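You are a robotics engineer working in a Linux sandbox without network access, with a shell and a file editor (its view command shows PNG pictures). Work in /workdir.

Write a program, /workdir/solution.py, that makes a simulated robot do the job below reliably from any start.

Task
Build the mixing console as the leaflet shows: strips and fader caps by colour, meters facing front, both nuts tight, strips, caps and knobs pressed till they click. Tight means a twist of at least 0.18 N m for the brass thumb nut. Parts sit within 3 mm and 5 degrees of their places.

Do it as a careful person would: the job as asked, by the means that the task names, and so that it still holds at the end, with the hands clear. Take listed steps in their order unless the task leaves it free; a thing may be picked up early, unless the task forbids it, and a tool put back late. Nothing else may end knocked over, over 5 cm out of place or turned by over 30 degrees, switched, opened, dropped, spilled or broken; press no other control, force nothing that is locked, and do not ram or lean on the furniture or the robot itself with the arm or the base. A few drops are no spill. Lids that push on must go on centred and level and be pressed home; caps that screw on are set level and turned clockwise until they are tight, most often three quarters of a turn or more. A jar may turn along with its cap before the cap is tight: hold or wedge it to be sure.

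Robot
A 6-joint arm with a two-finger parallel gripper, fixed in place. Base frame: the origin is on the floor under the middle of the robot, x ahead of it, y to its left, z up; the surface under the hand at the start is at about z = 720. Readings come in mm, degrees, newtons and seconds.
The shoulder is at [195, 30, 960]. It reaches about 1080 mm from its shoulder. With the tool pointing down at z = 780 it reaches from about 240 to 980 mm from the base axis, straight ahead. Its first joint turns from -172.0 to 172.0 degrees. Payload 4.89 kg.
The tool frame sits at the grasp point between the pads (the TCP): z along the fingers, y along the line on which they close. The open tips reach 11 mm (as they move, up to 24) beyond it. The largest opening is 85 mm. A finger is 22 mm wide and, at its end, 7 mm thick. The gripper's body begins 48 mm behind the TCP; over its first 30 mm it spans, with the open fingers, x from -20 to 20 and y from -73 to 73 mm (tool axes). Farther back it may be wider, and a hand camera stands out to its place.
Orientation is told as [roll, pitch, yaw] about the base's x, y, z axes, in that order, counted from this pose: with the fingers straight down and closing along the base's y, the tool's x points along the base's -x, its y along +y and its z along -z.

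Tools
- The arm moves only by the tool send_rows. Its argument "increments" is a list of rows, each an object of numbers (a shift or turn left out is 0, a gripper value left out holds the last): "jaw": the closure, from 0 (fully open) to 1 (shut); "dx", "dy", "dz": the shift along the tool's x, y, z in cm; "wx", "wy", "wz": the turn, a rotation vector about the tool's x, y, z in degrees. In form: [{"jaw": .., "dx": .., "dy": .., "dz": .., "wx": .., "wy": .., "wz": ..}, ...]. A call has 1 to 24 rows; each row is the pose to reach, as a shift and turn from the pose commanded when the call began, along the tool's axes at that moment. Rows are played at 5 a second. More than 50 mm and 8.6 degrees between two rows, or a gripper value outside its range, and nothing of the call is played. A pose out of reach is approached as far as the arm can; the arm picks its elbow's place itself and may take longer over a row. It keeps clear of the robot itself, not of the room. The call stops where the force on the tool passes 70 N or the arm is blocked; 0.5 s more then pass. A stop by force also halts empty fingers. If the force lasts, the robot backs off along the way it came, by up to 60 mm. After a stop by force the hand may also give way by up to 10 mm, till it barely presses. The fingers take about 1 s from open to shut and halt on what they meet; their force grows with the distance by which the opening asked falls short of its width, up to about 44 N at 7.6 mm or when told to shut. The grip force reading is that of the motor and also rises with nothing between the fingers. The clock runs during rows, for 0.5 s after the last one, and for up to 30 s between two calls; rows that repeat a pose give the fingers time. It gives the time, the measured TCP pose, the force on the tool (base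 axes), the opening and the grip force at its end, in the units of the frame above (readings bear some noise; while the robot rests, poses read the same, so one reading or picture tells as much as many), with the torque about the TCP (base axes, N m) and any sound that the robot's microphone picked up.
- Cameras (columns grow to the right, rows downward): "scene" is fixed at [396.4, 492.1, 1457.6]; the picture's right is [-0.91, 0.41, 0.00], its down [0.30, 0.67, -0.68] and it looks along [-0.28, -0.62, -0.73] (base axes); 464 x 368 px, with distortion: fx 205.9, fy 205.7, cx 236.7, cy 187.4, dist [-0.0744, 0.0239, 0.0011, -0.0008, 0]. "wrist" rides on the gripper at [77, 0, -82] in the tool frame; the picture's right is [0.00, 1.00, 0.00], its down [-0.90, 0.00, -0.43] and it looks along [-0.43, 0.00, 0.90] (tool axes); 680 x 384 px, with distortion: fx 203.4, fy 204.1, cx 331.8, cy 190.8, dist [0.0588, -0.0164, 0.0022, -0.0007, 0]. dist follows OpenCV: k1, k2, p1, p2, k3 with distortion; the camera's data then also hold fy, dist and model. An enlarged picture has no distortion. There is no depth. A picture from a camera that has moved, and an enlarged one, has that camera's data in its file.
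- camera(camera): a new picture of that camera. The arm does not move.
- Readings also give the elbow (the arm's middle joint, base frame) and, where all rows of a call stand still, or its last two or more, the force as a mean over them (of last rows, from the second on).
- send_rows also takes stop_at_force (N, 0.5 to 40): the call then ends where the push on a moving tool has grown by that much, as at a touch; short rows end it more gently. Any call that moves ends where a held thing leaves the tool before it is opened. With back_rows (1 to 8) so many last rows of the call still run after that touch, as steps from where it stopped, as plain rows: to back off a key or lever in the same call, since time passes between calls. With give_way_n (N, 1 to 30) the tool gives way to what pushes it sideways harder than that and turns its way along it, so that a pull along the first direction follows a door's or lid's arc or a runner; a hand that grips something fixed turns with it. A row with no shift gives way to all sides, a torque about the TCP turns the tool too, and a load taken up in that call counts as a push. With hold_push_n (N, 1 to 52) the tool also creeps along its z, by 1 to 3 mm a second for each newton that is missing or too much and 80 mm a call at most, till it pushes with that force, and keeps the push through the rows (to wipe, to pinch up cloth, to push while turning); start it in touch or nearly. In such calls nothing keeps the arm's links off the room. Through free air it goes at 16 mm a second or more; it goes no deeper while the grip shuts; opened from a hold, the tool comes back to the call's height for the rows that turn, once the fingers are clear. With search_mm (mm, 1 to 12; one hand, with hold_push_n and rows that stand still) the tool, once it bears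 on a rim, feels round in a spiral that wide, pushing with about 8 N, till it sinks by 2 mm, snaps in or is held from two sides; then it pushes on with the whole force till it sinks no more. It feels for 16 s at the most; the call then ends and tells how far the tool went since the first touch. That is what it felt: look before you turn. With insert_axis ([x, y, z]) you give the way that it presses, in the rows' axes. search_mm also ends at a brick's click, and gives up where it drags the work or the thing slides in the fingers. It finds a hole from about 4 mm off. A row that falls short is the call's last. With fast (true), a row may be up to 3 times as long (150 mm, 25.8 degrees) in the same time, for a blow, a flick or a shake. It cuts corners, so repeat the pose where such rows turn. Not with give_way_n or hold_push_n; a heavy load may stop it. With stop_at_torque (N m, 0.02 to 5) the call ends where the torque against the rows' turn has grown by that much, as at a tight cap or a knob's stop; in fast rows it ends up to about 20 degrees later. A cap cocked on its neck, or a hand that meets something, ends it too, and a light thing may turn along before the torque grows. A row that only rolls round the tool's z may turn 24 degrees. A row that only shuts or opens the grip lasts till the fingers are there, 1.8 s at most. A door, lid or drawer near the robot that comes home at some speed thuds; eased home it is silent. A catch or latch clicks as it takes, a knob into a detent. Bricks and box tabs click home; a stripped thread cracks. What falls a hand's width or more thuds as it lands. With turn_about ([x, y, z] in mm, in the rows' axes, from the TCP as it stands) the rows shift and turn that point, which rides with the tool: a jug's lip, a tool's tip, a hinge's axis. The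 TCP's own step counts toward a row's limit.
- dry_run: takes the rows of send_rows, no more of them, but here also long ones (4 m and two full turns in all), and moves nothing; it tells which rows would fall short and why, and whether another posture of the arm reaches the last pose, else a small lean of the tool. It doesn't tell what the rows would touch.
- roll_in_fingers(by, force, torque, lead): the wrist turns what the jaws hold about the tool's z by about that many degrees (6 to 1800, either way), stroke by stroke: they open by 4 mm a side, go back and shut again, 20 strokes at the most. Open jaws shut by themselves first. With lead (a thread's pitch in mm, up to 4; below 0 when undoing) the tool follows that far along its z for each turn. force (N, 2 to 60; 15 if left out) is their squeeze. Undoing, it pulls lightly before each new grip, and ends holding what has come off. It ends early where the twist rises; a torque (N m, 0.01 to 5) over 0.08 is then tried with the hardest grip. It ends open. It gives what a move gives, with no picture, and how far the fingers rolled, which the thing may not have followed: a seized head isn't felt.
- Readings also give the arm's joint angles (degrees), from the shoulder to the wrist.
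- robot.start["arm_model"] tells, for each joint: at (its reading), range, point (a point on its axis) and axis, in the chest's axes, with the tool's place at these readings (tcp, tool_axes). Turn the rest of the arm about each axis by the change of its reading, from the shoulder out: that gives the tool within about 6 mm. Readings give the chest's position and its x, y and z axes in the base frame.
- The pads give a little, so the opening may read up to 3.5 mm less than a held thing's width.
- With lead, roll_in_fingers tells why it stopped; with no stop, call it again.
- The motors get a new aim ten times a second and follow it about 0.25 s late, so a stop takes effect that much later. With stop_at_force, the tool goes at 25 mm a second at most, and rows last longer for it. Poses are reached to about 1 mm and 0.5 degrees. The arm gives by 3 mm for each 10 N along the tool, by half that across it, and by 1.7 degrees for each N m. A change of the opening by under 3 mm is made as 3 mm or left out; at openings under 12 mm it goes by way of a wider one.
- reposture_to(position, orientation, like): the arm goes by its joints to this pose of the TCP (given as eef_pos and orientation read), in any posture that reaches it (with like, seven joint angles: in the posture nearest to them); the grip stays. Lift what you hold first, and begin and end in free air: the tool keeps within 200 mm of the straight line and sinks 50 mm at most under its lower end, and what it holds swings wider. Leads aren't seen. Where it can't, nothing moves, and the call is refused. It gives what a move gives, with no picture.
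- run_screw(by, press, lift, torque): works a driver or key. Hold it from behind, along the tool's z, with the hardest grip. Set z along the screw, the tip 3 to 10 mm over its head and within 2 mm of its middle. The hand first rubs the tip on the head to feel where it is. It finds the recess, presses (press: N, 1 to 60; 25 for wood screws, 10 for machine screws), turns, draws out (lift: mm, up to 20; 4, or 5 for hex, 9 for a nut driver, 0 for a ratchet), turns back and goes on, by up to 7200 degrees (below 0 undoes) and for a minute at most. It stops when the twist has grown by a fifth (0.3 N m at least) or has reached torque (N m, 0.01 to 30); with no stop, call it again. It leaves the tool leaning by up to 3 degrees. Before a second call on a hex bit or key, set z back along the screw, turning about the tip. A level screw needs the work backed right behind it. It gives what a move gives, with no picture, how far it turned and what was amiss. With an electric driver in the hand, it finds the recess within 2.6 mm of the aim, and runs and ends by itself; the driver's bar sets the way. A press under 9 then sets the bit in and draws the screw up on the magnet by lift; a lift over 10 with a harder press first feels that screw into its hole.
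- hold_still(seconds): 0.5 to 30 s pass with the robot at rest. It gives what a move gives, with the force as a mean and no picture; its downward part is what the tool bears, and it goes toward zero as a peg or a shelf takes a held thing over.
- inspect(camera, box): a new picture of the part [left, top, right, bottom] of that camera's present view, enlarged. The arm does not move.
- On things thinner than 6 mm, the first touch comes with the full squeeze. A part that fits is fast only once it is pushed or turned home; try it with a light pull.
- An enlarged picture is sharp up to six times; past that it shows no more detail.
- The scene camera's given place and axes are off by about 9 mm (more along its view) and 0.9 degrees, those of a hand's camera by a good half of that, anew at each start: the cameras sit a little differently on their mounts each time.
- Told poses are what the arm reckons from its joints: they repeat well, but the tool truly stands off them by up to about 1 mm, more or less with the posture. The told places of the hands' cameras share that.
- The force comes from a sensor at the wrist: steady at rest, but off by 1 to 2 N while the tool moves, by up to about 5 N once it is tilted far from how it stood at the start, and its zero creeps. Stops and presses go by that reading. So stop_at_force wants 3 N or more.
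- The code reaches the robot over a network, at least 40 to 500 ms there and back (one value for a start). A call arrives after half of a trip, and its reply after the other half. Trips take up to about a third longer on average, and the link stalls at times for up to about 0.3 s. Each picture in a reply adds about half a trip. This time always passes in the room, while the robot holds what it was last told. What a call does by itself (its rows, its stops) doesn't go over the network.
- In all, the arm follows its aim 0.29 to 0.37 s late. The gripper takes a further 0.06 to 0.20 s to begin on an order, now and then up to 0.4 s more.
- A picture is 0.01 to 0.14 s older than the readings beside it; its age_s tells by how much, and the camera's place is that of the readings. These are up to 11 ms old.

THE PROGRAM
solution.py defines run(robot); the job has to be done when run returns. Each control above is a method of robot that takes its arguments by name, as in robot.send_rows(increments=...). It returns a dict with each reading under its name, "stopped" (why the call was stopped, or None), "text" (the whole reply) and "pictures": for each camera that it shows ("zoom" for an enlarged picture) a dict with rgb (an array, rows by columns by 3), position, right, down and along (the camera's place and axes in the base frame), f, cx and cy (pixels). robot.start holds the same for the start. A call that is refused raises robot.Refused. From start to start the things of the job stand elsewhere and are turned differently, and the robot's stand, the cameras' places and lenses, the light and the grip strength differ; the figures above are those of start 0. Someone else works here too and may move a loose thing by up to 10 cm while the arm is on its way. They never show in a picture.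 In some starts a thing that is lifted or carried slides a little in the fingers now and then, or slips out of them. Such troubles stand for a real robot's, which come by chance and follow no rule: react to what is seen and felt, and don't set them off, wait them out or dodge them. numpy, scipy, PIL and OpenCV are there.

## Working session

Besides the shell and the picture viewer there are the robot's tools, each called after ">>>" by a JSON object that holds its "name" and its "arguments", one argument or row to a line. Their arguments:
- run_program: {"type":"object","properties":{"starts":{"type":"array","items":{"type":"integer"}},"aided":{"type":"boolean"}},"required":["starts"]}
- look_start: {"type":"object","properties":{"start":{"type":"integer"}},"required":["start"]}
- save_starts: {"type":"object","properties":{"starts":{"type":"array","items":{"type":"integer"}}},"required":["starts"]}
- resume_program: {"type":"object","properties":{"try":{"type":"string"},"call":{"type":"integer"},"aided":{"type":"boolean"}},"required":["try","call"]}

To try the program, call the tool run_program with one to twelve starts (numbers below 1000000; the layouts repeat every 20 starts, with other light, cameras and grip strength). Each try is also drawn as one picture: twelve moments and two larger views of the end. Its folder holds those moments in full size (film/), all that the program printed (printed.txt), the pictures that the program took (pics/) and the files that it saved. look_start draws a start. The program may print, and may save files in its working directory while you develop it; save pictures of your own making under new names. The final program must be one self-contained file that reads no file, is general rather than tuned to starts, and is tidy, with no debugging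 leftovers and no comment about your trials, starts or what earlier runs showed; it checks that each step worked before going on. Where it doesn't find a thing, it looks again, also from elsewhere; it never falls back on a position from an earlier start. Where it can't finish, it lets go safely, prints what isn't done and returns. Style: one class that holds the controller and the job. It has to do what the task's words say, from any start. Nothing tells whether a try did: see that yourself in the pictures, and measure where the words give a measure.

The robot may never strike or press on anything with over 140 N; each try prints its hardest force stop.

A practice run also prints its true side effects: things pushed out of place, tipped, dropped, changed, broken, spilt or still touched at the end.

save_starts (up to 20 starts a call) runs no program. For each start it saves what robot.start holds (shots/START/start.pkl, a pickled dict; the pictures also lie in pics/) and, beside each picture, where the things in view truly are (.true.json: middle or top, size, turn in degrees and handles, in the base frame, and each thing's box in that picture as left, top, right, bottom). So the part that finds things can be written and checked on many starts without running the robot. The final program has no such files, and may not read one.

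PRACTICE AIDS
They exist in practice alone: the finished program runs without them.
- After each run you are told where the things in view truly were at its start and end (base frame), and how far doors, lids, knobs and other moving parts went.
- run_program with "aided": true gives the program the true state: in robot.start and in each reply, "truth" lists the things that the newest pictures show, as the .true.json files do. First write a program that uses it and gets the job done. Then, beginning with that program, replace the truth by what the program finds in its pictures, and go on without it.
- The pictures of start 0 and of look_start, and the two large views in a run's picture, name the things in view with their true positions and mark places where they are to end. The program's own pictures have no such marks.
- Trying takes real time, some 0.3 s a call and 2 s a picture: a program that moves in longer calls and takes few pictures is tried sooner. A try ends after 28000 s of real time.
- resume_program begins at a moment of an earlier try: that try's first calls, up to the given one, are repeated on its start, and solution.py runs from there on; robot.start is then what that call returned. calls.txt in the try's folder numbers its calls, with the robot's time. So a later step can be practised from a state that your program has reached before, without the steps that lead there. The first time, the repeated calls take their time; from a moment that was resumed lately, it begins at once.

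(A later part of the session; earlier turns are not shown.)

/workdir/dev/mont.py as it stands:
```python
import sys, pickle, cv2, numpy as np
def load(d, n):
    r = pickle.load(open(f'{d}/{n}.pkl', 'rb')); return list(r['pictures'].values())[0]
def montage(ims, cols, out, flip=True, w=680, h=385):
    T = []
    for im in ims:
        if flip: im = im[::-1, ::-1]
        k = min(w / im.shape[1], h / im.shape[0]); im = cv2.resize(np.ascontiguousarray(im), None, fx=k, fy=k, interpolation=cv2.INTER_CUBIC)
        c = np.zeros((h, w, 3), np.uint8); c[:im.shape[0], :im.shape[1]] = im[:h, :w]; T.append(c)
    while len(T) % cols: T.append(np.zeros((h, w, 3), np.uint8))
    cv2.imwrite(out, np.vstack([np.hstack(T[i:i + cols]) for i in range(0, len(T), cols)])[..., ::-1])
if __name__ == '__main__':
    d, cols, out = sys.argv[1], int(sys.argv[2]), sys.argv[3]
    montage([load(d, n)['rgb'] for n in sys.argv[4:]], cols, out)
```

```bash
cd /workdir; sed -n 1,460p dev/p2_job.py
```

```text
# ---------------------------------------------------------------- the kit

def grips(width, tips, yaws, offsets=(0,), cost=0.0, middle=0.0):
    """Ways to hold a part across a width, with the fingertips at a height over its foot."""
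    return [Record(width=width, cost=cost + 0.6 * abs(along),
                   pose=shift(middle) @ turn(z=yaw) @ shift(along, 0, tips + tip_depth(width)) @ DOWN)
            for yaw in yaws for along in offsets]


def pinch(width, middle, rotation, long, tall, cost=0.0):
    """Two faces of a part that the pads can bear on, a width apart along the rotation's y axis."""
    contacts = lattice(*(np.linspace(-size / 2, size / 2, 1 + int(size / 1.5)) for size in (long, 0, tall)))
    return Record(width=width, pose=shift(*middle) @ rotation, contacts=contacts, cost=cost)


def kit():
    """The kinds of parts.

    period is the turn after which its outline looks the same, twin a pose that looks much like it, spins the turns in
    which it may be seated, entry the height at which it meets its place and push the force that seats it. grips are
    for seating it. For one that has fallen, turns are the ways it may lie, pinches the places to take it by, and
    steady is the lean from which it comes down upright.
    """
    around, halfway = range(0, 360, 30), range(0, 180, 15)
    across_x, across_y, across_z = turn(z=90), turn(), turn(x=90)
    any_axis = np.array([Rotation.align_vectors([way], [Z])[0].as_matrix() for way in directions(15)])
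    strip = Record(shape=strip_model(False), period=360, twin=shift(-40) @ turn(z=180), spins=[0], entry=20, push=26,
                   grips=grips(32, 25.2, (0, 180), (0, 12, -12, 24, -24, 36, -36)), steady=30,
                   turns=turns_of('ZYX', np.r_[:360:7.5], np.r_[-24:25:12], np.r_[:360:22.5]),
                   pinches=[pinch(2.5, (BLADE[0], 0, 37), across_x, 5, 9, 8)]
                   + [pinch(width, (x, 0, z), rotation, 24, tall, abs(x) / 6) for x in (0, 20, -20, 40, -40)
                      for width, z, rotation, tall in ((32, 25.8, across_y, 9), (27.2, 10, across_y, 18),
                                                       (31, 15.5, across_z, 26))])
    bridge = Record(shape=bridge_model(), period=360, twin=turn(z=180), spins=[0], entry=21, push=6,
                    grips=grips(30, 24, (90, -90), (0, 10, -10, 20, -20), middle=1), steady=40,
                    turns=turns_of('ZXY', np.r_[:360:6], np.r_[-20:21:10], np.r_[:360:30]),
                    pinches=[pinch(5.2, (0, y, 2.6), across_z, 30, 4, 40) for y in (81, -81)]
                    + [pinch(width, (x, y, z), rotation, 24, tall, abs(y) / 4) for y in (0, 20, -20, 40, -40)
                       for width, x, z, rotation, tall in ((30, 1, 24, across_x, 32), (38, 0, 2.6, across_x, 4),
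                                                           (41.3, 1, 20.6, across_z, 24))])
    nut = Record(shape=nut_model(), period=0, twin=None, spins=around, entry=16, push=6,
                 grips=grips(28, 5.5, around), steady=71, turns=any_axis,
                 pinches=[pinch(14, (0, 0, 7), across_z, 10, 10)]
                 + [pinch(28, (0, 0, 9.5), turn(z=yaw), 0, 8) for yaw in halfway])
    cap = Record(shape=cap_model(), period=180, twin=None, spins=[0, 180], entry=9, push=18,
                 grips=grips(14, 3.5, (0, 180), (0, 5, -5)) + grips(22, 3.5, (90, -90), (0, 5, -5), 12), steady=32,
                 turns=turns_of('ZYX', np.r_[:360:15], np.r_[:91:22.5], np.r_[:180:22.5]),
                 pinches=[pinch(22, (0, 0, 6.5), across_x, 12, 11), pinch(14, (0, 0, 6.5), across_y, 20, 11),
                          pinch(13, (0, 0, 6.5), across_z, 20, 12)])
    knob = Record(shape=knob_model(), period=0, twin=None, spins=[0], entry=11, push=20,
                  grips=grips(16, 3.5, around), steady=30, turns=any_axis,
                  pinches=[pinch(15, (0, 0, 7.4), across_z, 10, 10)]
                  + [pinch(16, (0, 0, 6.5), turn(z=yaw), 0, 12) for yaw in halfway])
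    return {'strip': strip, 'bridge': bridge, 'nut': nut, 'cap': cap, 'knob': knob}


def righting_grips(part):
    """Ways to hold a part as it lies, the cheapest first, each with the best lie in which to let it go over a floor.

    A part that cannot be brought near enough to upright is laid on its side, to be taken again from there. Grips like
    those that were tried before on the same spot cost more.
    """
    stances = turns_of('YZ', np.linspace(0, SLANT, 8), np.r_[:360:15]) @ DOWN[:3, :3]
    ups, slants = stances[:, 2].T, angle_of(-stances[:, 2, 2])
    corners, middle, found = corners_of(part.shape), middle_of(part.shape)[0], []
    for pinched, angle, flip in product(part.kind.pinches, range(0, 360, 5), (0, 180)):
        side = pinched.pose @ turn(y=angle) @ turn(z=flip)
        hand = part.pose @ side
        slant = lean(hand @ DOWN)
        if slant > SLANT + 12:
            continue
        back, opened = inv(side), hand_model(round(pinched.width + 6))
        contacts = put(back @ pinched.pose, pinched.contacts)
        leans = angle_of(back[:3, 2] @ ups)
        repeats = sum(apart(hand, other)[0] < 10 and np.abs((hand * other).sum(0)[1:3]).min() > 0.94
                      for other in part.tried)
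        costs = np.where(leans < part.kind.steady, 0.3 * leans, 60 + 0.3 * np.abs(leans - 85) + 100 * (leans > 128))
        costs += pinched.cost + 0.15 * (slant + slants) + 15 * repeats
        part_low, hand_low = (put(back, corners) @ ups).min(0), (opened.skin @ ups).min(0) - 2
        for x, tip in lattice(np.r_[-12:13:2], np.r_[-4:17:1.5]):
            covered = ((np.abs(contacts[:, 0] - x) < 9.5) & (contacts[:, 2] < tip - 1.5)).sum()
            if covered < 3:
                continue
            tcp = np.array([x, 0, tip - tip_depth(pinched.width)])
            floor = np.minimum(part_low, hand_low + tcp @ ups)
            height = put(back, middle) @ ups - floor
            totals = costs + 1.5 * height + 0.6 * (part_low - floor) ** 2 + 30 / np.sqrt(covered)
            best = totals.argmin()
            found.append((float(totals[best]), pinched.width, side, tcp, int(best), float(height[best])))
    for cost, width, side, tcp, stance, height in sorted(found, key=lambda item: item[0]):
        lie = shift(z=height)
        lie[:3, :3] = stances[stance] @ side[:3, :3].T
        yield Record(width=width, side=side, pose=side @ shift(*tcp), lie=lie @ shift(*-middle), cost=cost)


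def fits_round(shape, grip):
    """Whether the hand, shut nearly to a grip's width, is clear of the part itself."""
    hand = hand_model(round(grip.width + 3))
    return max(sunk(put(grip.pose, hand.skin), shape.solids), sunk(put(inv(grip.pose), shape.skin), hand.solids)) < -1.3


def steps_of(labels):
    """The leaflet's steps for the bays' colours; each is a list of parts, whose order is free."""
    kinds = kit()

    def part(name, kind, seat, colour=None, host=None, shape=None):
        return Record(name=name, sort=kind, kind=kinds[kind], shape=shape or kinds[kind].shape, colour=colour,
                      host=host, seat=shift(*seat), pose=None, last=None, seated=None, done=False, setbacks=0,
                      fallen=False, tried=[])

    strips = [part(f'{colour} strip', 'strip', bay, colour, shape=strip_model(colour != 'white'))
              for colour, bay in zip(labels, BAYS)]
    return [strips, [part('meter bridge', 'bridge', BRIDGE_SEAT)],
            [part(f'{side} nut', 'nut', stud) for side, stud in zip(('left', 'right'), STUDS)],
            [part(f'{strip.colour} fader cap', 'cap', BLADE + SEAT_OFFSET, strip.colour, strip) for strip in strips],
            [part(f'knob of the {strip.name}', 'knob', SHAFT + SEAT_OFFSET, None, strip) for strip in strips
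             if strip.colour != 'white']]


# ---------------------------------------------------------------- the job

class ConsoleBuilder:
    """Drives the arm, keeps track of where the things are and builds the console.

    A setback is raised as a RuntimeError; the part is then looked for anew and tried again.
    """
    TRIES = 12
    SEEN = 0.6                              # the agreement of edges from which a thing counts as seen
    UPRIGHT = 4.0                           # the lean up to which a part counts as standing
    WRIST = 168.0                           # how far the last joint is turned at the most
    REACH = 790.0                           # from the shoulder to the end of the forearm, nearly stretched
    LINKS = (242.0, 100.0, 127.0)           # from the TCP to the wrist's middle, and its two links to the forearm

    def __init__(self, robot):
        self.robot = robot
        self.troubles = (RuntimeError, ValueError, robot.Refused)
        self.heard = ''
        self.note(robot.start)
        self.aim = self.tool                # the pose that the arm was last told
        arm, chest = robot.start['arm_model'], shift(*robot.start['chest position'])
        chest[:3, :3] = np.transpose(robot.start['chest axes'])
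        self.shoulder = put(chest, arm['point'][0])
        self.side_step = (np.array(arm['tcp']) - arm['point'][0]) @ arm['axis'][1]
        self.mount_error = np.eye(4)
        self.lens = view_of(robot.start['pictures']['wrist'], self.mount_error)
        self.mount = inv(self.tool) @ self.lens.told
        self.white = np.full(3, 220.0)
        self.frame_shape = frame_model()
        self.frame = None
        self.floor = TABLE + BOARD
        self.site = shift(560, 0, self.floor)               # where the frame stood at first
        self.bench, self.keep_out = prism(rectangle(0, 0, 600, 1400), -BOARD, 0, 200), model()
        self.steps, self.parts = [], []
        self.vacated = []                   # the points at which a part has gone missing
        self.held = None                    # the part in the fingers, its grip and its pose in the tool's axes

    # ------------------------------------------------------------ the arm

    def note(self, reply):
        self.tool = shift(*reply['eef_pos'])
        self.tool[:3, :3] = Rotation.from_euler('xyz', reply['orientation'], degrees=True).as_matrix() @ DOWN[:3, :3]
        self.gap = reply['finger_gap']
        self.heard += ''.join(line for line in reply['text'].splitlines() if line.startswith('heard'))
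        return reply

    def send(self, rows, trail=(), **options):
        """Plays rows. A load that is missed on the way through the trail's poses fell some three rows earlier."""
        reply = self.note(self.robot.send_rows(increments=rows, **options))
        if self.held and ('left the tool' in reply['text'] or self.gap < self.held.grip.width - 5):
            self.aim = self.tool
            trail = trail or [self.tool]
            nearest = int(np.argmin([apart(pose, self.tool)[0] for pose in trail]))
            self.lose(self.held.part, trail[max(nearest - 3, 0)] @ self.held.pose, fallen=True)
            self.held = None
            raise RuntimeError('it slipped out of the fingers')
        return reply

    def arm_at(self, hand):
        """For a pose of the hand: the wrist's joints, how far the arm is stretched and the last joint is turned."""
        middle = put(hand, (0, 0, -self.LINKS[0]))
        x, y, _ = middle - self.shoulder
        swing = np.degrees(np.arctan2(y, x) - np.arcsin(min(self.side_step / np.hypot(x, y), 1.0)))
        side = put(turn(z=swing), Y)
        link = unit(np.cross(hand[:3, 2], side))
        joints = middle - np.cumsum([0 * Z, self.LINKS[1] * link, self.LINKS[2] * side], 0)
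        return Record(joints=joints, swing=swing, stretch=np.linalg.norm(joints[2] - self.shoulder),
                      wrist=np.degrees(np.arctan2(-link @ hand[:3, 1], -link @ hand[:3, 0])))

    def reaches(self, hand):
        """Whether the arm gets to a pose. A leaning hand needs more room from the robot's body."""
        arm = self.arm_at(hand)
        return abs(arm.wrist) < self.WRIST and 200 + 2.3 * lean(hand @ DOWN) < arm.stretch < self.REACH + 20

    def works_at(self, hand):
        """Whether the arm gets to a pose, and up and back from it."""
        ways_out = ((0, 0), (0, 60), (60, 60), (70, 0))
        return all(self.reaches(shift(z=up) @ hand @ shift(z=-back)) for up, back in ways_out)

    def bulk(self, hand, gap):
        """Points on the hand and on the wrist."""
        balls = self.arm_at(hand).joints[:, None] + 72 * unit(lattice(*[(-1, 0, 1)] * 3))
        return np.vstack([put(hand, hand_model(round(gap)).skin), *balls])

    def way(self, start, goal, pace):
        """Poses along a straight line, turning the way that the last joint allows."""
        yaws = [arm.swing + arm.wrist for arm in map(self.arm_at, (start, goal))]
        tilts = [six_of(turn(z=-yaw) @ pose @ DOWN)[3:] for yaw, pose in zip(yaws, (start, goal))]
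        one, other = (np.r_[pose[:3, 3], yaw, tilt] for pose, yaw, tilt in zip((start, goal), yaws, tilts))
        change = other - one
        count = int(max(np.linalg.norm(change[:3]) / pace, (abs(change[3]) + np.linalg.norm(change[4:])) / 8)) + 1
        return [shift(*at[:3]) @ turn(z=at[3]) @ turn(*at[4:]) @ DOWN for at in np.linspace(one, other, count + 1)[1:]]

    def follow(self, poses, gap=None, touch=None):
        """Goes through poses, one to a row. Returns False if a touch of that force ended it."""
        options = {'stop_at_force': touch} if touch else {}
        jaw = {} if gap is None else {'jaw': float(np.clip(1 - gap / 85, 0, 1))}
        for first in range(0, len(poses), 20):
            leg = poses[first:first + 20]
            sixes = [six_of(inv(self.aim) @ pose) / [10, 10, 10, 1, 1, 1] for pose in (*leg, leg[-1])]
            reply = self.send([dict(zip(('dx', 'dy', 'dz', 'wx', 'wy', 'wz'), map(float, six)), **jaw)
                               for six in sixes], poses, **options)
            if reply['stopped'] or 'out of reach' in reply['text']:
                self.aim = self.tool
                if touch and reply['stopped']:
                    return False
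                raise RuntimeError(f"the arm fell short ({reply['stopped'] or 'out of reach'})")
            self.aim = leg[-1]
        if not touch:
            lag = six_of(inv(self.aim) @ self.tool)
            self.aim = self.aim @ step(lag * (0.35 if np.abs(lag).max() < 0.8 else 1.0))
        return True

    def move(self, goal, pace, touch=None):
        """Goes straight to a pose, by pace mm a row."""
        return self.follow(self.way(self.aim, goal, pace), touch=touch)

    def rise(self, height):
        """Draws the hand straight back, out of any touch."""
        count = int(height / 15) + 1
        self.send([{'dz': -height / 10 * min(k / count, 1)} for k in range(1, count + 2)])
        self.aim = self.tool

    def jaws(self, gap):
        self.send([{'jaw': float(np.clip(1 - gap / 85, 0, 1))}])

    def press(self, force, shifts=(0,) * 5, **options):
        """Pushes along the fingers, through rows with these sideways shifts."""
        self.send([{'dx': x / 10} for x in shifts], hold_push_n=force, **options)
        self.aim = self.tool

    def safe_heights(self, poses, gap, margin):
        """The lowest heights of the TCP at which the hand and its load keep clear of everything in these poses."""
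        ground, heights = terrain(self.obstacles(), margin + 4), []
        for pose in poses:
            load = [put(pose @ self.held.pose, self.held.part.shape.skin)] if self.held else []
            heights.append(pose[2, 3] + margin - headroom(ground, np.vstack([self.bulk(pose, gap), *load])))
        return np.array(heights)

    def travel(self, goal, gap=None, via=()):
        """Goes to a pose over whatever is in the way. A load is carried low, so that it cannot fall far."""
        pace, margin = (20, 8) if self.held else (34, 16)
        poses = [self.aim]
        for stop in (*via, goal):
            poses += self.way(poses[-1], at_height(stop, self.aim[2, 3]), pace)
        needs = maximum_filter1d(self.safe_heights(poses, max(self.gap, gap or 0), margin), 3)
        if not self.held:
            needs = np.maximum(needs, self.floor + 110)
        needs[[0, -1]] = np.maximum(needs[[0, -1]], (self.aim[2, 3], goal[2, 3]))
        needs = np.minimum(np.maximum.accumulate(needs), np.maximum.accumulate(needs[::-1])[::-1])
        rows = np.arange(len(needs))
        heights = (needs - pace * np.abs(rows[:, None] - rows)).max(1)
        if heights[0] > self.aim[2, 3] + 1:
            self.move(at_height(self.aim, heights[0]), pace)
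        self.follow([at_height(pose, height) for pose, height in zip(poses[1:], heights[1:])], gap)
        if heights[-1] > goal[2, 3] + 0.1 and not (self.move(goal, 5, touch=8) if self.held else self.move(goal, 25)):
            raise RuntimeError('something stood in the way')

    # ------------------------------------------------------------ the things

    def standing(self, but=None):
        carried = self.held and self.held.part
        return [part for part in self.parts if part.pose is not None and part is not but and part is not carried]

    def things(self, but=None):
        """The solids of all that is known to stand about."""
        solids = solids_at(self.site, self.bench)
        if self.frame is not None:
            solids += solids_at(self.frame, self.frame_shape)
        return solids + [solid for part in self.standing(but) for solid in solids_at(part.pose, part.shape)]

    def obstacles(self, but=None):
        return self.things(but) + solids_at(self.site, self.keep_out)

    def hand_solids(self, but=None):
        solids = solids_at(self.tool, hand_model(round(self.gap)))
        if self.held and self.held.part is not but:
            solids += solids_at(self.tool @ self.held.pose, self.held.part.shape)
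        return solids

    def screens(self, part):
        return self.hand_solids(part) + self.things(part)

    def set_frame(self, pose):
        self.frame = pose
        for part in self.parts:
            if part.seated is not None:
                part.pose = pose @ part.seated

    def seat_of(self, part):
        return (part.host.pose if part.host else self.frame) @ part.seat

    def lose(self, part, near=None, fallen=False):
        """Forgets a part's pose. One that may have fallen is not taken to stand upright when it is looked for."""
        part.last = part.pose if near is None else near
        part.pose, part.seated, part.done, part.fallen = None, None, False, fallen
        self.vacated = [point for point in self.vacated if np.linalg.norm(point - part.last[:3, 3]) > 60]
        self.vacated.append(part.last[:3, 3])

    # ------------------------------------------------------------ seeing

    def snap(self, points, margin=10.0):
        """An enlarged picture of the hand camera that holds these points as far as it can."""
        pixels, grain = project(self.lens, np.asarray(points), self.tool @ self.mount @ self.mount_error)
        size, spare = self.lens.size, margin / np.median(grain)
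        low, high = np.clip(pixels.min(0) - spare, 0, size), np.clip(pixels.max(0) + spare, 0, size)
        extent = size * np.clip(((high - low) / size).max(), 1 / 6, 1)
        corner = np.clip((low + high - extent) / 2, 0, size - extent)
        reply = self.robot.inspect(camera='wrist', box=[int(round(v)) for v in (*corner, *(corner + extent))])
        return view_of(reply['pictures']['zoom'], self.mount_error)

    def bring_camera(self, point, distance, yaw, tilt):
        """Brings the hand camera over a point."""
        hand = turn(z=yaw) @ turn(y=tilt) @ DOWN
        eye = np.asarray(point) - distance * put(hand, (-0.2, 0, 0.98))
        hand[:3, 3] = eye - put(hand, self.mount[:3, 3])
        while self.arm_at(hand).stretch > self.REACH:
            hand[:3, 3] += 5 * unit(self.shoulder - hand[:3, 3]) * [1, 1, 0]
        hand[2, 3] = max(hand[2, 3], self.safe_heights([hand], 85, 16)[0])
        if not self.reaches(hand):
            raise RuntimeError('the camera cannot be brought there')
        self.travel(hand, None if self.held else 85)

    def look_around(self, point, half):
        """Views from above and from four sides of what lies within half of a point, as far as the arm gets there."""
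        views, swing = [], self.arm_at(shift(*point) @ DOWN).swing
        for yaw in np.array([135, 45, 0, -45, -135]) * np.copysign(1, self.arm_at(self.aim).wrist):
            try:
                self.bring_camera(point, 130 + half, swing + yaw, -20 if yaw else 10)
            except RuntimeError:
                continue
            views.append(self.snap(point + np.c_[circle(0, 0, 2 * half), np.zeros(24)], 0))
            views[-1].screens = self.hand_solids()
        return views

    def snap_patch(self, pose, long, wide):
        return self.snap(put(pose, np.c_[rectangle(0, 0, long, wide), np.zeros(4)]), 0)

    def console_shape(self):
        return joined(self.frame_shape, *(placed(part.seated, part.shape) for part in self.parts
                                          if part.seated is not None))

    def search_frame(self, view, centre, half):
        """The frame's pose in a view, wherever it stands near the centre, or None."""
        shape, screens = self.console_shape(), self.hand_solids()
        found = [fit([view], shape, guess, (8, 8, 15, 0, 0, 4), screens, reaches=(8, 5, 3, 2, 1))
                 for guess in likely_poses(view, shape, self.floor, centre, half, 360, 4)]
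        pose, quality = max(found, key=lambda pair: pair[1], default=(None, 0))
        return pose if quality > self.SEEN and share_shown(view, shape, pose) > 0.9 else None

    def find_frame(self):
        places = [(560, -150), (560, 200), (560, -500), (780, -150), (350, -350), (350, 350)]
        for x, y in places if self.frame is None else [self.frame[:2, 3], *places]:
            self.bring_camera((x, y, self.floor), 420, 0, 9)
            pose = self.search_frame(self.snap_patch(shift(x, y, self.floor), 440, 760), (x, y), 380)
            if pose is not None:
                return self.set_frame(pose)
        raise RuntimeError('the console frame is not to be seen')

    def calibrate_camera(self):
        """Measures how the hand camera sits on its mount, from views of the frame, and reads the bays' labels."""
        views, poses, error = [], [], 0.0
        for x, y, yaw, tilt in ((0, 0, 0, 12), (0, 180, 0, 9), (0, 0, -50, 5), (0, 0, -110, -8), (0, 0, 0, -20),
                                (0, 0, 110, 10), (0, 0, 60, -8), (0, -180, 0, 9)):
            self.bring_camera(put(self.frame, (x, y, 25)), 250, heading(self.frame) + yaw, tilt)
            view = self.snap(corners_of(self.frame_shape, self.frame), 8)
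            guess = self.search_frame(view, self.frame[:2, 3], 40)
            pose, quality = fit([view], self.frame_shape, self.frame if guess is None else guess, (20, 20, 20, 3, 3, 5),
                                self.hand_solids(), reaches=(10, 7, 4, 2.5, 1.5, 0.8))
            if quality > self.SEEN:
                views.append(view)
                poses.append(pose)
                self.mount_error, self.frame, error = calibrate(views, self.frame_shape, poses)
        if len(views) < 7 or error > 0.6:
            self.mount_error = np.eye(4)
            raise RuntimeError('the views of the console frame do not agree')
        self.floor, self.site = self.frame[2, 3], self.frame
        self.bench, self.keep_out = bench_model(), keep_out_model()
        labels = [paint_of(views[0], spots((LABEL_X - 4, LABEL_X + 4), (y - 13, y - 12, y + 12, y + 13), DECK),
                           poses[0]) for _, y, _ in BAYS]
        self.white = max((np.median(samples, 0) for samples in labels if len(samples)), key=np.min)
        colours = [colour_of(samples, self.white) for samples in labels]
        if set(colours) != set(COLOURS):
            raise RuntimeError('the labels cannot be read')
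        return colours

    def settle(self, view, part, guess):
        """The pose of a loose part near a guess, how well it agrees, and the share of it that shows."""
        screens, kind = self.screens(part), part.kind
        best = None
        for start in [guess] if kind.twin is None else [guess, guess @ kind.twin]:
            pose, quality = fit([view], part.shape, start, (4, 4, 0, 0, 0, 6 * (kind.period > 0)), screens)
            share = share_shown(view, part.shape, pose, screens)
            found = Record(pose=pose, quality=quality, share=share, evidence=share * (quality - 0.55),
                           colour=colour_of(paint_of(view, part.shape, pose, screens), self.white))
            if best is None or (quality > 0.55 and found.evidence > best.evidence):
                best = found
        if part.sort == 'knob':
            best.pose = shift(*best.pose[:3, 3]) @ turn(z=pointer_of(view, best.pose))
        return best

    def check_loose(self, view, target=None):
        """Updates the loose parts that a view shows, and forgets those that are no longer there."""
        loose = [part for part in self.standing() if part.seated is None and lean(part.pose) < self.UPRIGHT]
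        for part in loose:
            if part is not target and share_shown(view, part.shape, part.pose, self.screens(part)) < 0.7:
                continue
            found = self.settle(view, part, part.pose)
            if found.quality < 0.5:
                self.lose(part)
                continue
            part.pose = found.pose
            if part is target and part.colour not in (None, found.colour):
                owners = [other for other in loose if other.sort == part.sort and other.colour == found.colour]
                self.lose(part)
                for owner in owners:
                    part.pose, owner.pose = owner.pose, found.pose
                return

    def overlaps(self, part, pose):
        """Whether a part at this pose would be in the same space as a thing that is known."""
        return sunk(put(pose, core_of(part.shape)), self.obstacles(part)) > 2

    def seek_lost(self, view, centre, half, floor):
        """Looks in a view for the parts whose places are not known, and at each find again, enlarged."""
        for sort in dict.fromkeys(part.sort for part in self.parts):
            lost = [part for part in self.parts if part.sort == sort and part.pose is None and not part.fallen]
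            if not lost:
                continue
            kind = lost[0].kind
            count = 4 + 2 * sum(part.sort == sort for part in self.parts)
            founds = [self.settle(view, lost[0], guess)
                      for guess in likely_poses(view, kind.shape, floor, centre, half, kind.period, count)]
            for found in sorted(founds, key=lambda found: -found.evidence):
                if not lost or found.quality < 0.45 or found.share < 0.5 or self.overlaps(lost[0], found.pose):
                    continue
                found = self.settle(self.snap(corners_of(kind.shape, found.pose), 12), lost[0], found.pose)
                owners = [part for part in lost if part.colour in (None, found.colour)]
                if owners and found.quality > 0.68:
```

```bash
cd /workdir; sed -n 460,912p dev/p2_job.py
```

```text
                if owners and found.quality > 0.68:
                    owners[0].pose = found.pose
                    lost = [part for part in lost if part.pose is None]

    def survey(self, point, yaw=0.0, tilt=9.0):
        """Looks at the surroundings of a point, with the hand staying over the board."""
        x, y, _ = put(inv(self.frame), (*point[:2], self.floor))
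        over = put(self.frame, (np.clip(x, -150, 100), np.clip(y, -330, 330), 15))
        self.bring_camera(over, 290, heading(self.frame) + yaw, tilt)
        view = self.snap_patch(self.frame @ shift(x, y, 15), 270, 400)
        self.check_loose(view)
        self.seek_lost(view, point, 240, self.floor)

    def look_for(self, part, point, half):
        """The ways in which a part may lie within half of a point, the likeliest first."""
        views = self.look_around(point, half + middle_of(part.shape)[1])
        if len(views) < 2:
            return []
        if np.linalg.norm(point - self.frame[:3, 3]) < 170:
            self.see_frame(views, shift(*self.frame[:3, 3]))
        return lying(views, part, point, half, self.things(part), self.white)

    def search(self, part):
        """Looks for a part however it lies, outward from where it was last, and at each find again from near."""
        middle = middle_of(part.shape)[0]
        last = put(self.frame if part.last is None else part.last, middle)
        points = put(self.site, lattice(np.r_[-290:111:100], np.r_[-400:401:100], [0]))
        points = np.array([last, *sorted(points, key=lambda point: np.linalg.norm((point - last)[:2]))])
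        points[:, 2] = np.minimum(heights_at(terrain(self.obstacles(), 10), points), self.floor + DECK) + 12
        for point in points:
            for guess in self.look_for(part, point, 70):
                finds = self.look_for(part, put(guess.pose, middle), 15) if guess.worth > 0.05 else []
                if finds and finds[0].worth > 0.18 and finds[0].quality > 0.46:
                    part.pose, part.fallen = self.levelled(finds[0].pose), False
                    return
        part.setbacks += self.TRIES // 2
        raise RuntimeError('it is not to be seen')

    def levelled(self, pose):
        """The pose, set exactly upright if it stands on the board or the table."""
        floor = min((self.floor, self.floor - BOARD), key=lambda floor: abs(pose[2, 3] - floor))
        if lean(pose) < self.UPRIGHT and abs(pose[2, 3] - floor) < 1.5:
            return shift(*pose[:2, 3], floor) @ turn(z=heading(pose))
        return pose

    def find(self, part):
        """Looks where things have gone missing, then farther and from other sides till this part's place is known."""
        while self.vacated:
            self.survey(self.vacated.pop())
        places = [put(self.frame, (x, y, 0)) for x in (30, -120) for y in (290, -290, 0)]
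        places.sort(key=lambda point: 0 if part.last is None else np.linalg.norm(point - part.last[:3, 3]))
        for point, (yaw, tilt) in product(places[:3], ((25, -8), (-25, 16))):
            if part.pose is None and not part.fallen:
                self.survey(point, yaw, tilt)
        if part.pose is None:
            self.search(part)

    def see_held(self, views):
        """Measures how the held part lies in the fingers."""
        held = self.held
        shape, screens = held.part.shape, self.screens(held.part)
        pivot = self.tool @ shift(z=tip_depth(held.grip.width) - 4)
        expected = self.tool @ held.pose
        pose, quality = fit(views, shape, expected, (0.8, 0.4, 0.3, 0.2, 0.4, 0.3), screens, pivot=pivot)
        if quality < 0.75 or apart(pose, expected)[0] > 1.2:
            for x, z, pitch in product((0, -4, 4), (0, 4), (0, -7, 7)):
                start = pivot @ shift(x, 0, z) @ turn(y=pitch) @ inv(pivot) @ expected
                other, better = fit(views, shape, start, (4, 0.4, 4, 0.3, 8, 0.3), screens, pivot=pivot)
                if better > quality + 0.05:
                    pose, quality = other, better
        if quality < 0.5:
            raise RuntimeError('it is not seen in the fingers')
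        if held.part.sort == 'knob':
            pose = pose @ turn(z=pointer_of(views[0], pose) - heading(pose))
        held.pose = inv(self.tool) @ pose

    def see_frame(self, views, pivot):
        """Measures the frame's pose, by itself and by the parts on it."""
        loose = [solid for part in self.standing() if part.seated is None for solid in solids_at(part.pose, part.shape)]
        shape, screens = self.console_shape(), self.hand_solids() + loose
        frame, quality = fit(views, shape, self.frame, (3, 3, 0.4, 0, 0, 1), screens, pivot=pivot)
        for x, y in ((0, 0), (4, 0), (-4, 0), (0, 4), (0, -4)):
            if quality < 0.7:
                other, better = fit(views, shape, shift(x, y) @ self.frame, (6, 6, 0.4, 0, 0, 2), screens,
                                    reaches=(5, 3, 1.5, 1.0, 0.7), pivot=pivot)
                if better > quality:
                    frame, quality = other, better
        if quality > 0.55:
            self.set_frame(frame)
        return quality > 0.55

    def see_place(self, views, part):
        """Measures where the place of a part is."""
        pivot = shift(*self.seat_of(part)[:3, 3])
        if not self.see_frame(views, pivot):
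            return False
        if part.host:
            pose, quality = fit(views, part.host.shape, part.host.pose, (1, 1, 0.3, 0, 0, 0.5),
                                self.screens(part.host), reaches=(1.2, 0.7), pivot=pivot)
            if quality > self.SEEN:
                part.host.pose = pose
        return True

    # ------------------------------------------------------------ handling

    def plan(self, part):
        """The best way to take a part and to seat it, or None if its neighbours leave the fingers no room."""
        seat = self.seat_of(part)
        grounds = [terrain(self.obstacles(part), margin) for margin in (0.5, 1.2, 2.0, 3.0)]
        plans = []
        for grip in part.kind.grips:
            hand = part.pose @ grip.pose
            if not self.works_at(hand):
                continue
            for spare, cost in ((10, 0), (4, 10)):
                room = room_for(self.bulk(hand, grip.width + spare), grounds)
                if room:
                    break
            else:
                continue
            cost += grip.cost - 5 * room + 0.03 * abs(wrap(heading(hand @ DOWN)))
            for spin in part.kind.spins:
                final = seat @ turn(z=spin) @ grip.pose
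                room = room_for(self.bulk(final, grip.width + 4), grounds[:3])
                if room and self.reaches(final):
                    extra = 0.1 * abs(wrap(heading(final @ DOWN) - heading(self.frame))) - 10 * room
                    plans.append(Record(grip=grip, opening=grip.width + spare, spin=spin, cost=cost + extra))
        return min(plans, key=lambda plan: plan.cost, default=None)

    def sweep(self, hand, gap, backs):
        """Points on the hand as it is drawn back from a pose by these distances."""
        return np.vstack([self.bulk(hand @ shift(z=-back), gap) for back in backs])

    def free_place(self, part, grip, lie):
        """The pose of the hand at the nearest place on the board or table with room for a part that lies so."""
        ground = terrain(self.obstacles(part), 6)
        places = put(self.site, lattice(np.r_[-240:-159:20, -30:111:20], np.r_[-370:371:20], [0]))
        places[:, 2] = heights_at(ground, places)
        fringe = lattice((-16, 0, 16), (-16, 0, 16), [0])
        start = part.pose @ grip.pose
        wrist = self.arm_at(start).wrist
        for place in sorted(places[places[:, 2] < self.floor + 1], key=lambda at: np.linalg.norm(at - start[:3, 3])):
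            poses = [shift(*place) @ turn(z=heading(self.site) - heading(lie) + yaw) @ lie for yaw in range(0, 360, 30)]
            for pose in sorted(poses, key=lambda pose: abs(self.arm_at(pose @ grip.pose).wrist - wrist)):
                hand, covered = pose @ grip.pose, np.vstack(put(pose, part.shape.skin) + fringe[:, None])
                if (np.ptp(heights_at(ground, covered)) < 1 and self.works_at(hand)
                        and headroom(ground, self.sweep(hand, grip.width + 6, (0, 30, 60))) > 0
                        and all(map(self.reaches, self.way(shift(z=40) @ start, shift(z=40) @ hand, 40)))):
                    return hand
        return None

    def plan_righting(self, part):
        """The best way to take a part however it lies and to put it down elsewhere."""
        grounds = [terrain(self.obstacles(part), margin) for margin in (0.4, 1.2, 2.5)]
        best = Record(cost=np.inf)
        for grip in righting_grips(part):
            hand = part.pose @ grip.pose
            if grip.cost >= best.cost:
                break
            if not room_for(self.bulk(hand, grip.width), grounds[:1]) or not self.works_at(hand):
                continue
            for spare, cost in ((10, 0), (6, 3), (3, 8)):
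                room = room_for(np.vstack([self.bulk(hand, grip.width),
                                           self.sweep(hand, grip.width + spare, range(0, 41, 8))]), grounds)
                cost += grip.cost + 6 * (2.5 - room)
                if room and cost < best.cost and fits_round(part.shape, grip):
                    best = Record(grip=grip, opening=grip.width + spare, spin=0, cost=cost)
        place = self.free_place(part, best.grip, best.grip.lie) if best.cost < np.inf else None
        if place is None:
            raise RuntimeError('the fingers cannot get at it')
        return best, place

    def stand_up(self, part):
        """Takes a part that lies badly or has no room round it, and puts it down in the open."""
        plan, place = self.plan_righting(part)
        hand, ground = part.pose @ plan.grip.pose, terrain(self.obstacles(), 3)
        part.tried.append(part.pose @ plan.grip.side)
        hovers = [hand @ shift(z=-back) for back in range(25, 81, 5)]
        self.travel(next((hover for hover in hovers if headroom(ground, self.bulk(hover, plan.opening)) > 4),
                         hovers[-1]), plan.opening)
        view, screens = self.snap(corners_of(part.shape, part.pose), 15), self.screens(part)
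        pose, quality = fit([view], all_round(part.shape), part.pose, (0.7, 0.7, 0.7, 1, 1, 1), screens,
                            pivot=part.pose @ plan.grip.side)
        if quality > 0.5:
            part.pose = pose
        elif quality < 0.25 and share_shown(view, part.shape, part.pose, screens) > 0.5:
            raise RuntimeError('it is no longer there')
        self.move(part.pose @ plan.grip.pose @ shift(z=-20), pace=6, touch=6)
        self.grasp(part, plan)
        self.set_down(place)

    def set_down(self, place):
        part = self.held.part
        self.travel(shift(z=8) @ place)
        self.move(shift(z=-1) @ place, pace=1.5, touch=4)
        last = self.tool @ self.held.pose
        self.let_go(6)
        self.lose(part, last, fallen=True)
        self.rise(60)

    def approach(self, part):
        """Hovers over a part that stands with room round it, and sees that it is where the plan has it."""
        for _ in range(8):
            self.find(part)
            plan = self.plan(part) if lean(part.pose) < self.UPRIGHT else None
            if plan is None:
                self.stand_up(part)
                continue
            expected = part.pose
            hand = expected @ plan.grip.pose
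            self.travel(at_height(hand, self.safe_heights([hand], plan.opening, 9)[0]), plan.opening)
            self.check_loose(self.snap(corners_of(part.shape, expected), 30), part)
            if part.pose is not None and np.all(np.array(apart(part.pose, expected)) < (3, 8)):
                return plan
        raise RuntimeError('it does not stay in its place')

    def grasp(self, part, plan):
        if not self.move(part.pose @ plan.grip.pose, pace=3, touch=5):
            raise RuntimeError('the fingers met something')
        self.jaws(0)
        if abs(self.gap - plan.grip.width) > 2.5:
            self.jaws(plan.opening)
            raise RuntimeError('the fingers did not close on it')
        seen, pose = inv(self.tool) @ part.pose, inv(plan.grip.pose)
        pose[[0, 2], 3] = seen[[0, 2], 3]
        self.held = Record(part=part, grip=plan.grip, pose=pose, spin=plan.spin)

    def goal(self, height=0.0):
        """The pose of the hand at which the held part is at this height over its seat."""
        held = self.held
        return self.seat_of(held.part) @ shift(z=height) @ turn(z=held.spin) @ inv(held.pose)

    def height(self):
        """How far the held part is over its seat."""
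        return (inv(self.seat_of(self.held.part)) @ self.tool @ self.held.pose)[2, 3]

    def line_up(self):
        """Holds the part over its place and measures the two against each other.

        The bridge comes in from the side, along its seat, and not over the frame's back edge. If the place is not
        seen from higher up either, the part is put down and the frame is looked for.
        """
        part, left, height = self.held.part, self.frame[:3, 1], self.held.part.kind.entry + 14
        for _ in range(3):
            hover = self.goal(height)
            beside = shift(*left * (left @ (self.aim - hover)[:3, 3])) @ hover
            self.travel(hover, via=[beside] * (part.sort == 'bridge'))
            before = self.goal()
            corners = corners_of(part.shape, self.tool @ self.held.pose)
            views = [self.snap(np.vstack([corners, self.seat_of(part)[:3, 3]]), 35)]
            if part.sort == 'bridge':
                hole = min(put(self.frame, STUDS), key=lambda stud: np.linalg.norm(stud - views[0].pose[:3, 3]))
                views.append(self.snap([hole, hole + height * Z], 35))
            self.see_held(views)
            if not self.see_place(views, part):
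                height += 20
            elif np.all(np.array(apart(before, self.goal())) < (3, 2.5)):
                return
        self.recover(part)
        self.find_frame()
        raise RuntimeError('it cannot be lined up with its place')

    def enter(self, feel):
        """Lowers the held part into or onto its place. If it stands on a rim, it may feel round for the way in."""
        entry = self.held.part.kind.entry
        self.move(self.goal(entry + 3), pace=6)
        self.move(self.goal(-1), pace=1.5, touch=4)
        if feel and self.height() > 0.65 * entry:
            self.press(10, search_mm=3)
        return self.height() < 0.65 * entry

    def push_home(self):
        """Presses the held part till it clicks. The bridge is eased to and fro, to drop between the frame's cheeks."""
        part = self.held.part
        if part.sort == 'bridge':
            self.press(part.kind.push, (0, 0, 0, -1, -2.2, -2.2, -2.2, 0, 2.2, 2.2, 2.2, 0, 0))
            home = self.height() < 0.35 * part.kind.entry
        else:
            for force in (part.kind.push, part.kind.push + 10):
                self.press(force, (0,) * 6)
                if 'snap' in self.heard:
                    break
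            home = 'snap' in self.heard
        self.press(2)
        if not home and part.sort != 'bridge':
            home = not self.move(self.aim @ shift(z=-4), pace=0.5, touch=4)
        if home:
            if part.sort == 'knob':
                self.set_pointer()
            self.let_go(4)
        return home

    def set_pointer(self):
        """Turns the held knob on its shaft till it points to the back; it may have rolled in the fingers."""
        part = self.held.part
        seat = self.seat_of(part)
        for _ in range(2):
            error = wrap(pointer_of(self.snap(corners_of(part.shape, seat), 5), seat) - heading(seat))
            goal = seat @ turn(z=-np.clip(error, -40, 40)) @ inv(seat) @ self.aim
            if abs(error) < 3 or not self.reaches(goal) or not self.move(goal, pace=1, touch=8):
                return

    def screw_on(self):
        """Turns the held nut down its thread till it is tight. The fingers are set low on it anew every two turns."""
        part = self.held.part
        self.press(part.kind.push)
        if self.height() > THREAD + 3:
            return False
        width, part.pose, self.held = self.held.grip.width, self.seat_of(part), None
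        for by in (360, *[720] * 8):
            reply = self.note(self.robot.roll_in_fingers(by=by, force=15, torque=0.25, lead=1.0))
            self.aim = self.tool
            if 'rose to the torque' in reply['text']:
                return True
            if self.gap < width:
                raise RuntimeError('the fingers lost it')
            over = shift(*put(part.pose, (0, 0, 8.8 + tip_depth(width))))
            self.move(over @ turn(z=heading(self.aim @ DOWN)) @ DOWN, pace=2, touch=6)
        raise RuntimeError('it does not get tight')

    def let_go(self, spare):
        width, self.held = self.held.grip.width, None
        self.jaws(width + spare)

    def sits(self, part, view):
        """Whether a view shows a part in its place; if so, its pose on the frame is noted."""
        seat, period = self.seat_of(part), part.kind.period
        place = seat @ turn(z=heading(part.pose) - heading(seat)) if period < 360 else seat
        pose, quality = fit([view], part.shape, place, (1, 1, 0, 0, 0, 1.5 * (period > 0)), self.screens(part))
        if quality < 0.5 or np.any(np.array(apart(pose, place)) > (2.2, 3.5)):
            return False
        part.pose, part.seated = pose, inv(self.frame) @ pose
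        return True

    def review(self, parts):
        """Looks at the console from above, and from other sides if need be. Parts not seen in place count as lost."""
        unseen = list(parts)
        for yaw, tilt in ((0, 10), (60, -5), (-60, 0)):
            self.bring_camera(put(self.frame, (0, 0, 45)), 220, heading(self.frame) + yaw, tilt)
            view = self.snap_patch(self.frame @ shift(z=45), 200, 280)
            if not self.see_frame([view], shift(*self.frame[:3, 3])):
                self.find_frame()
                continue
            unseen = [part for part in unseen if not self.sits(part, view)]
            if not unseen:
                return
        for part in unseen:
            self.lose(part, fallen=True)

    def on_seat(self):
        """Whether the held part is in its place already, though perhaps not home."""
        kind = self.held.part.kind
        off = inv(self.seat_of(self.held.part)) @ self.tool @ self.held.pose
        return (np.linalg.norm(off[:2, 3]) < 2.5 and off[2, 3] < 0.5 * kind.entry
                and (self.held.part.sort == 'nut' or abs(wrap(heading(off) - self.held.spin)) < 4))

    def assemble(self, part):
        self.grasp(part, self.approach(part))
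        for attempt in range(4):
            self.heard = ''
            entered = attempt == 0 and self.on_seat()
            if not entered:
                self.line_up()
                entered = self.enter(attempt > 0)
            seated = inv(self.frame) @ self.seat_of(part) @ turn(z=self.held.spin)
            if entered and (self.screw_on() if part.sort == 'nut' else self.push_home()):
                break
            self.rise(part.kind.entry + 10 - self.height())
        else:
            raise RuntimeError('it does not go into its place')
        part.seated, part.pose = seated, self.frame @ seated
        self.rise(30)
        if part.sort == 'bridge' or not self.sits(part, self.snap(corners_of(part.shape, part.pose), 25)):
            self.review([part])
        if part.seated is None:
            raise RuntimeError('it is not seen in its place')
        part.done = True

    def recover(self, part):
        """Gets the hand clear and empty after a setback. A load goes to a free place, else back or straight down."""
        for attempt in range(3):
            try:
                if not self.held and self.gap < 3:
                    self.jaws(part.kind.grips[0].width + 4)
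                self.rise(35)
                if self.held:
                    grip = Record(pose=inv(self.held.pose), width=self.held.grip.width)
                    places = (self.free_place(part, grip, getattr(self.held.grip, 'lie', turn())),
                              part.pose @ grip.pose, at_height(self.aim, self.safe_heights([self.aim], self.gap, 0)[0]))
                    self.set_down(next(place for place in places[attempt:] if place is not None))
                break
            except self.troubles as setback:
                print(f'{part.name}: {setback}')
        if part.pose is not None and not self.held:
            self.lose(part, fallen=True)

    def get_bearings(self):
        """Finds the frame, reads its labels and looks over the parts on either side of it."""
        for attempt in range(3):
            try:
                self.find_frame()
                self.steps = steps_of(self.calibrate_camera())
                break
            except RuntimeError as setback:
                print(f'console frame: {setback}')
        else:
            raise RuntimeError('the console frame cannot be measured')
        self.parts = [part for parts in self.steps for part in parts]
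        for side in (-290, 290):
            self.survey(put(self.frame, (30, side, 0)))

    def work(self):
        """Goes through the steps in their order. Within one, a fallen part comes first, then the one nearest to the
        frame, which is carried over the fewest others; one that keeps giving trouble waits for the rest."""
        while True:
            waiting = next((waiting for parts in self.steps
                            if (waiting := [part for part in parts if not part.done])), None)
            if waiting is None:
                return
            part = min(waiting, key=lambda part: (part.setbacks // 4, not part.fallen,
                                                  0 if part.pose is None else apart(part.pose, self.frame)[0]))
            if part.setbacks >= self.TRIES or self.held:
                raise RuntimeError(f'the {part.name} was tried too often')
            try:
                self.assemble(part)
                print(f'{part.name}: in place')
                if len(waiting) == 1:
                    self.review([part for part in self.parts if part.done])
            except self.troubles as setback:
                print(f'{part.name}: {setback}')
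                part.setbacks += 1
                self.recover(part)

    def withdraw(self):
        """Leaves the hand empty and clear. A load is lowered till it touches before it is let go."""
        if self.held:
            self.move(at_height(self.aim, TABLE), pace=3, touch=4)
            self.let_go(6)
        self.rise(60)

    def build(self):
        for stages in ((self.get_bearings, self.work), (self.withdraw,)):
            try:
                for stage in stages:
                    stage()
            except self.troubles as trouble:
                print(f'stopped: {trouble}')
        undone = [part.name for part in self.parts if not part.done] if self.parts else ['everything']
        print(f'not done: {", ".join(undone)}' if undone else 'the console is built')


def run(robot):
    ConsoleBuilder(robot).build()
```

```bash
cd /workdir; cat /tmp/d1.py; echo ----; cat dev/fall.sh; echo ----; cat dev/f1.py; echo ----; cat dev/off.py; nproc; ls runs | tail -5
```

```text
import sys; sys.path.insert(0,'/workdir/dev')
from off import *
def look(run,pics,name):
    views=[]
    for n in pics:
        b,v=load(run,n); v.screens=b.hand_solids(); views.append(v)
    return b,b.P[name],views
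if __name__=='__main__':
    b,part,views=look('037_start115',range(41,46),'white strip')
    shape=all_round(part.shape); middle,radius=middle_of(shape); solids=b.things(part)
    g=shift(570,-262,798)@turn(z=2)@turn(x=-83)@shift(*-middle)
    pose,q=fit(views,shape,g,(6,6,6,12,12,12),solids,pivot=shift(*put(g,middle)),reaches=np.geomspace(7,.8,6))
    print(S6(pose),q,put(pose,middle),'sunk',sunk(put(pose,core_of(shape)),solids))
    print([(round(agreement(f),2),round(f.weight.sum(),1)) for f in [match(v,showing(v,shape,pose,solids),pose,.8) for v in views]], shape.edges[:, 16] @ (1 - 0.75 * shape.edges[:, 15]))
    print(colour_of(np.vstack([paint_of(view, shape, pose, solids) for view in views]), b.white), b.white, np.vstack([paint_of(view, shape, pose, solids) for view in views]))
    sheet([draw(v,[(shape,pose,solids)]) for v in views])
    places=resting_places(shape,np.array([565,-306,794.]),70,solids)
    print(len(places), np.linalg.norm(places-put(pose,middle),axis=1).min())
    slabs = (places[:, 2] - places[:, 2].min()) * radius // 2000
    found = [item for slab in np.unique(slabs) for item in scored_poses(views, shape, part.kind.turns, places[slabs == slab], solids)]
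    found.sort(key=lambda i:-i[0])
    for k,(s,r,p) in enumerate(found):
        d=np.linalg.norm(p-put(pose,middle)); a=angle_of(((r*pose[:3,:3]).sum()-1)/2)
        if k<5 or (d<12 and a<20 and k<3000): print(k,round(s,2),p,round(d),round(a))
----
export OMP_NUM_THREADS=1 OPENBLAS_NUM_THREADS=1; cd /workdir
python3 dev/f1.py $(echo "$@" | tr ' ' '\n' | sed -n '1~2p') > /tmp/o1 2>&1 & python3 dev/f1.py $(echo "$@" | tr ' ' '\n' | sed -n '2~2p') > /tmp/o2 2>&1; wait; sort -n /tmp/o1 /tmp/o2
----
import sys; sys.path.insert(0,'/workdir/dev')
from data import *
if __name__=='__main__':
  for i in map(int,sys.argv[1:]):
    b,part,views,point,T=drop(FILES[i]); t=time.time(); out=lying(views,part,point,85,b.things(part),b.white)
    middle,_=middle_of(part.shape)
    err=lambda p:min([(np.linalg.norm(put(p,middle)-o['centre']),lean(p)-o['tilt']) for o in T] or [(-1,0)])
    good=lambda o:err(o.pose)[0]<3 and abs(err(o.pose)[1])<8
    print(i,part.name[:12],T and T[0]['tilt'],'OK ' if out and good(out[0]) else 'BAD',' | '.join('q%.2f w%.2f e%.0f/%.0f'%(o.quality,o.worth,*err(o.pose)) for o in out[:2]),round(time.time()-t),flush=True)
    pickle.dump(out,open(f'/tmp/f{i}.pkl','wb'))
----
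import sys, pickle, glob, types
src=open('/workdir/dev/p1_geo.py').read()+open('/workdir/dev/p2_job.py').read()
exec(compile(src,'sol','exec'),globals())
sys.path.insert(0,'/workdir/dev')
from mont import montage
np.set_printoptions(precision=2,suppress=True,linewidth=200)
_start=pickle.load(open('/workdir/shots/0/start.pkl','rb'))
def S6(T): return None if T is None else np.r_[T[:3,3], six_of(turn(z=-heading(T))@T)[3:5], heading(T)].round(2).tolist()
def load(run,pic):
    d=pickle.load(open(glob.glob(f'/workdir/runs/{run}*/v{pic:03d}.pkl')[0],'rb'))
    b=ConsoleBuilder(types.SimpleNamespace(start=_start,Refused=KeyError))
    b.tool=b.aim=d['tool']; b.gap=d['gap']; b.frame=d['frame']; b.floor=d['floor']; b.white=d['white']; b.mount_error=inv(d['told'])@d['pose']
    if b.frame is not None: b.site=b.frame; b.bench,b.keep_out=bench_model(),keep_out_model()
    if d['parts']:
        b.steps=steps_of(['red','yellow','green','blue','white']); b.parts=[p for s in b.steps for p in s]
        for p in b.parts: p.pose,p.seated=d['parts'][p.name]
    b.P={p.name:p for p in b.parts}
    if d['held']:
        p=b.P[d['held'][0]]; g=min(p.kind.grips,key=lambda g:sum(apart(inv(g.pose),d['held'][1])))
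        b.held=Record(part=p,pose=d['held'][1],grip=g,spin=0,slid=False)
    rgb=d['rgb'].astype(np.float32)
    v=Record(rgb=rgb,tone=np.sqrt(rgb+8),told=d['told'],pose=d['pose'],blurred={},screens=(),f=d['f'],dist=None,centre=d['centre'],size=np.array(rgb.shape[1::-1]))
    return b,v
def draw(view,items=(),k=2):
    im=cv2.resize((255*(view.rgb/255)**.7).astype(np.uint8),None,fx=k,fy=k,interpolation=cv2.INTER_CUBIC)
    for shape,pose,screens in items:
        e=showing(view,shape,pose,screens)
        if len(e):
            f=match(view,e,pose,.8); px=project(view,put(pose,e[:,:3]))[0]
            for p,m,s,g in zip(px,f.miss,f.sure,f.grain):
                cv2.circle(im,tuple(int(round(((a+.5)*k-.5)*16)) for a in p),26,(0,255,255) if s>.3 and abs(m)<max(.4,.7*g) else (255,0,255) if s>.3 else (255,128,0),-1,cv2.LINE_AA,4)
    return im
def sheet(ims,cols=2,out='/tmp/a.png',k=1.1):
    montage([cv2.resize(i,None,fx=k/2,fy=k/2,interpolation=cv2.INTER_AREA) for i in ims],cols,out,w=int(680*k),h=int(385*k))
def everything(b,v):
    it=[(p.shape,p.pose,b.screens(p)) for p in b.standing()]
    if b.frame is not None: it.append((b.frame_shape,b.frame,b.hand_solids()+[s for p in b.standing() for s in solids_at(p.pose,p.shape)]))
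    if b.held: it.append((b.held.part.shape,b.tool@b.held.pose,b.screens(b.held.part)))
    return it
if __name__=='__main__':
    raw=sys.argv[1]=='raw'; a=sys.argv[1+raw:]; ims=[]
    for n in a[1:]:
        b,v=load(a[0],int(n)); ims.append(draw(v,() if raw else everything(b,v)))
    sheet(ims,2 if len(ims)<7 else 3,k=1.1 if len(ims)<7 else .8)
2
037_start117
037_start118
037_start119
037_start120
038_start119
```

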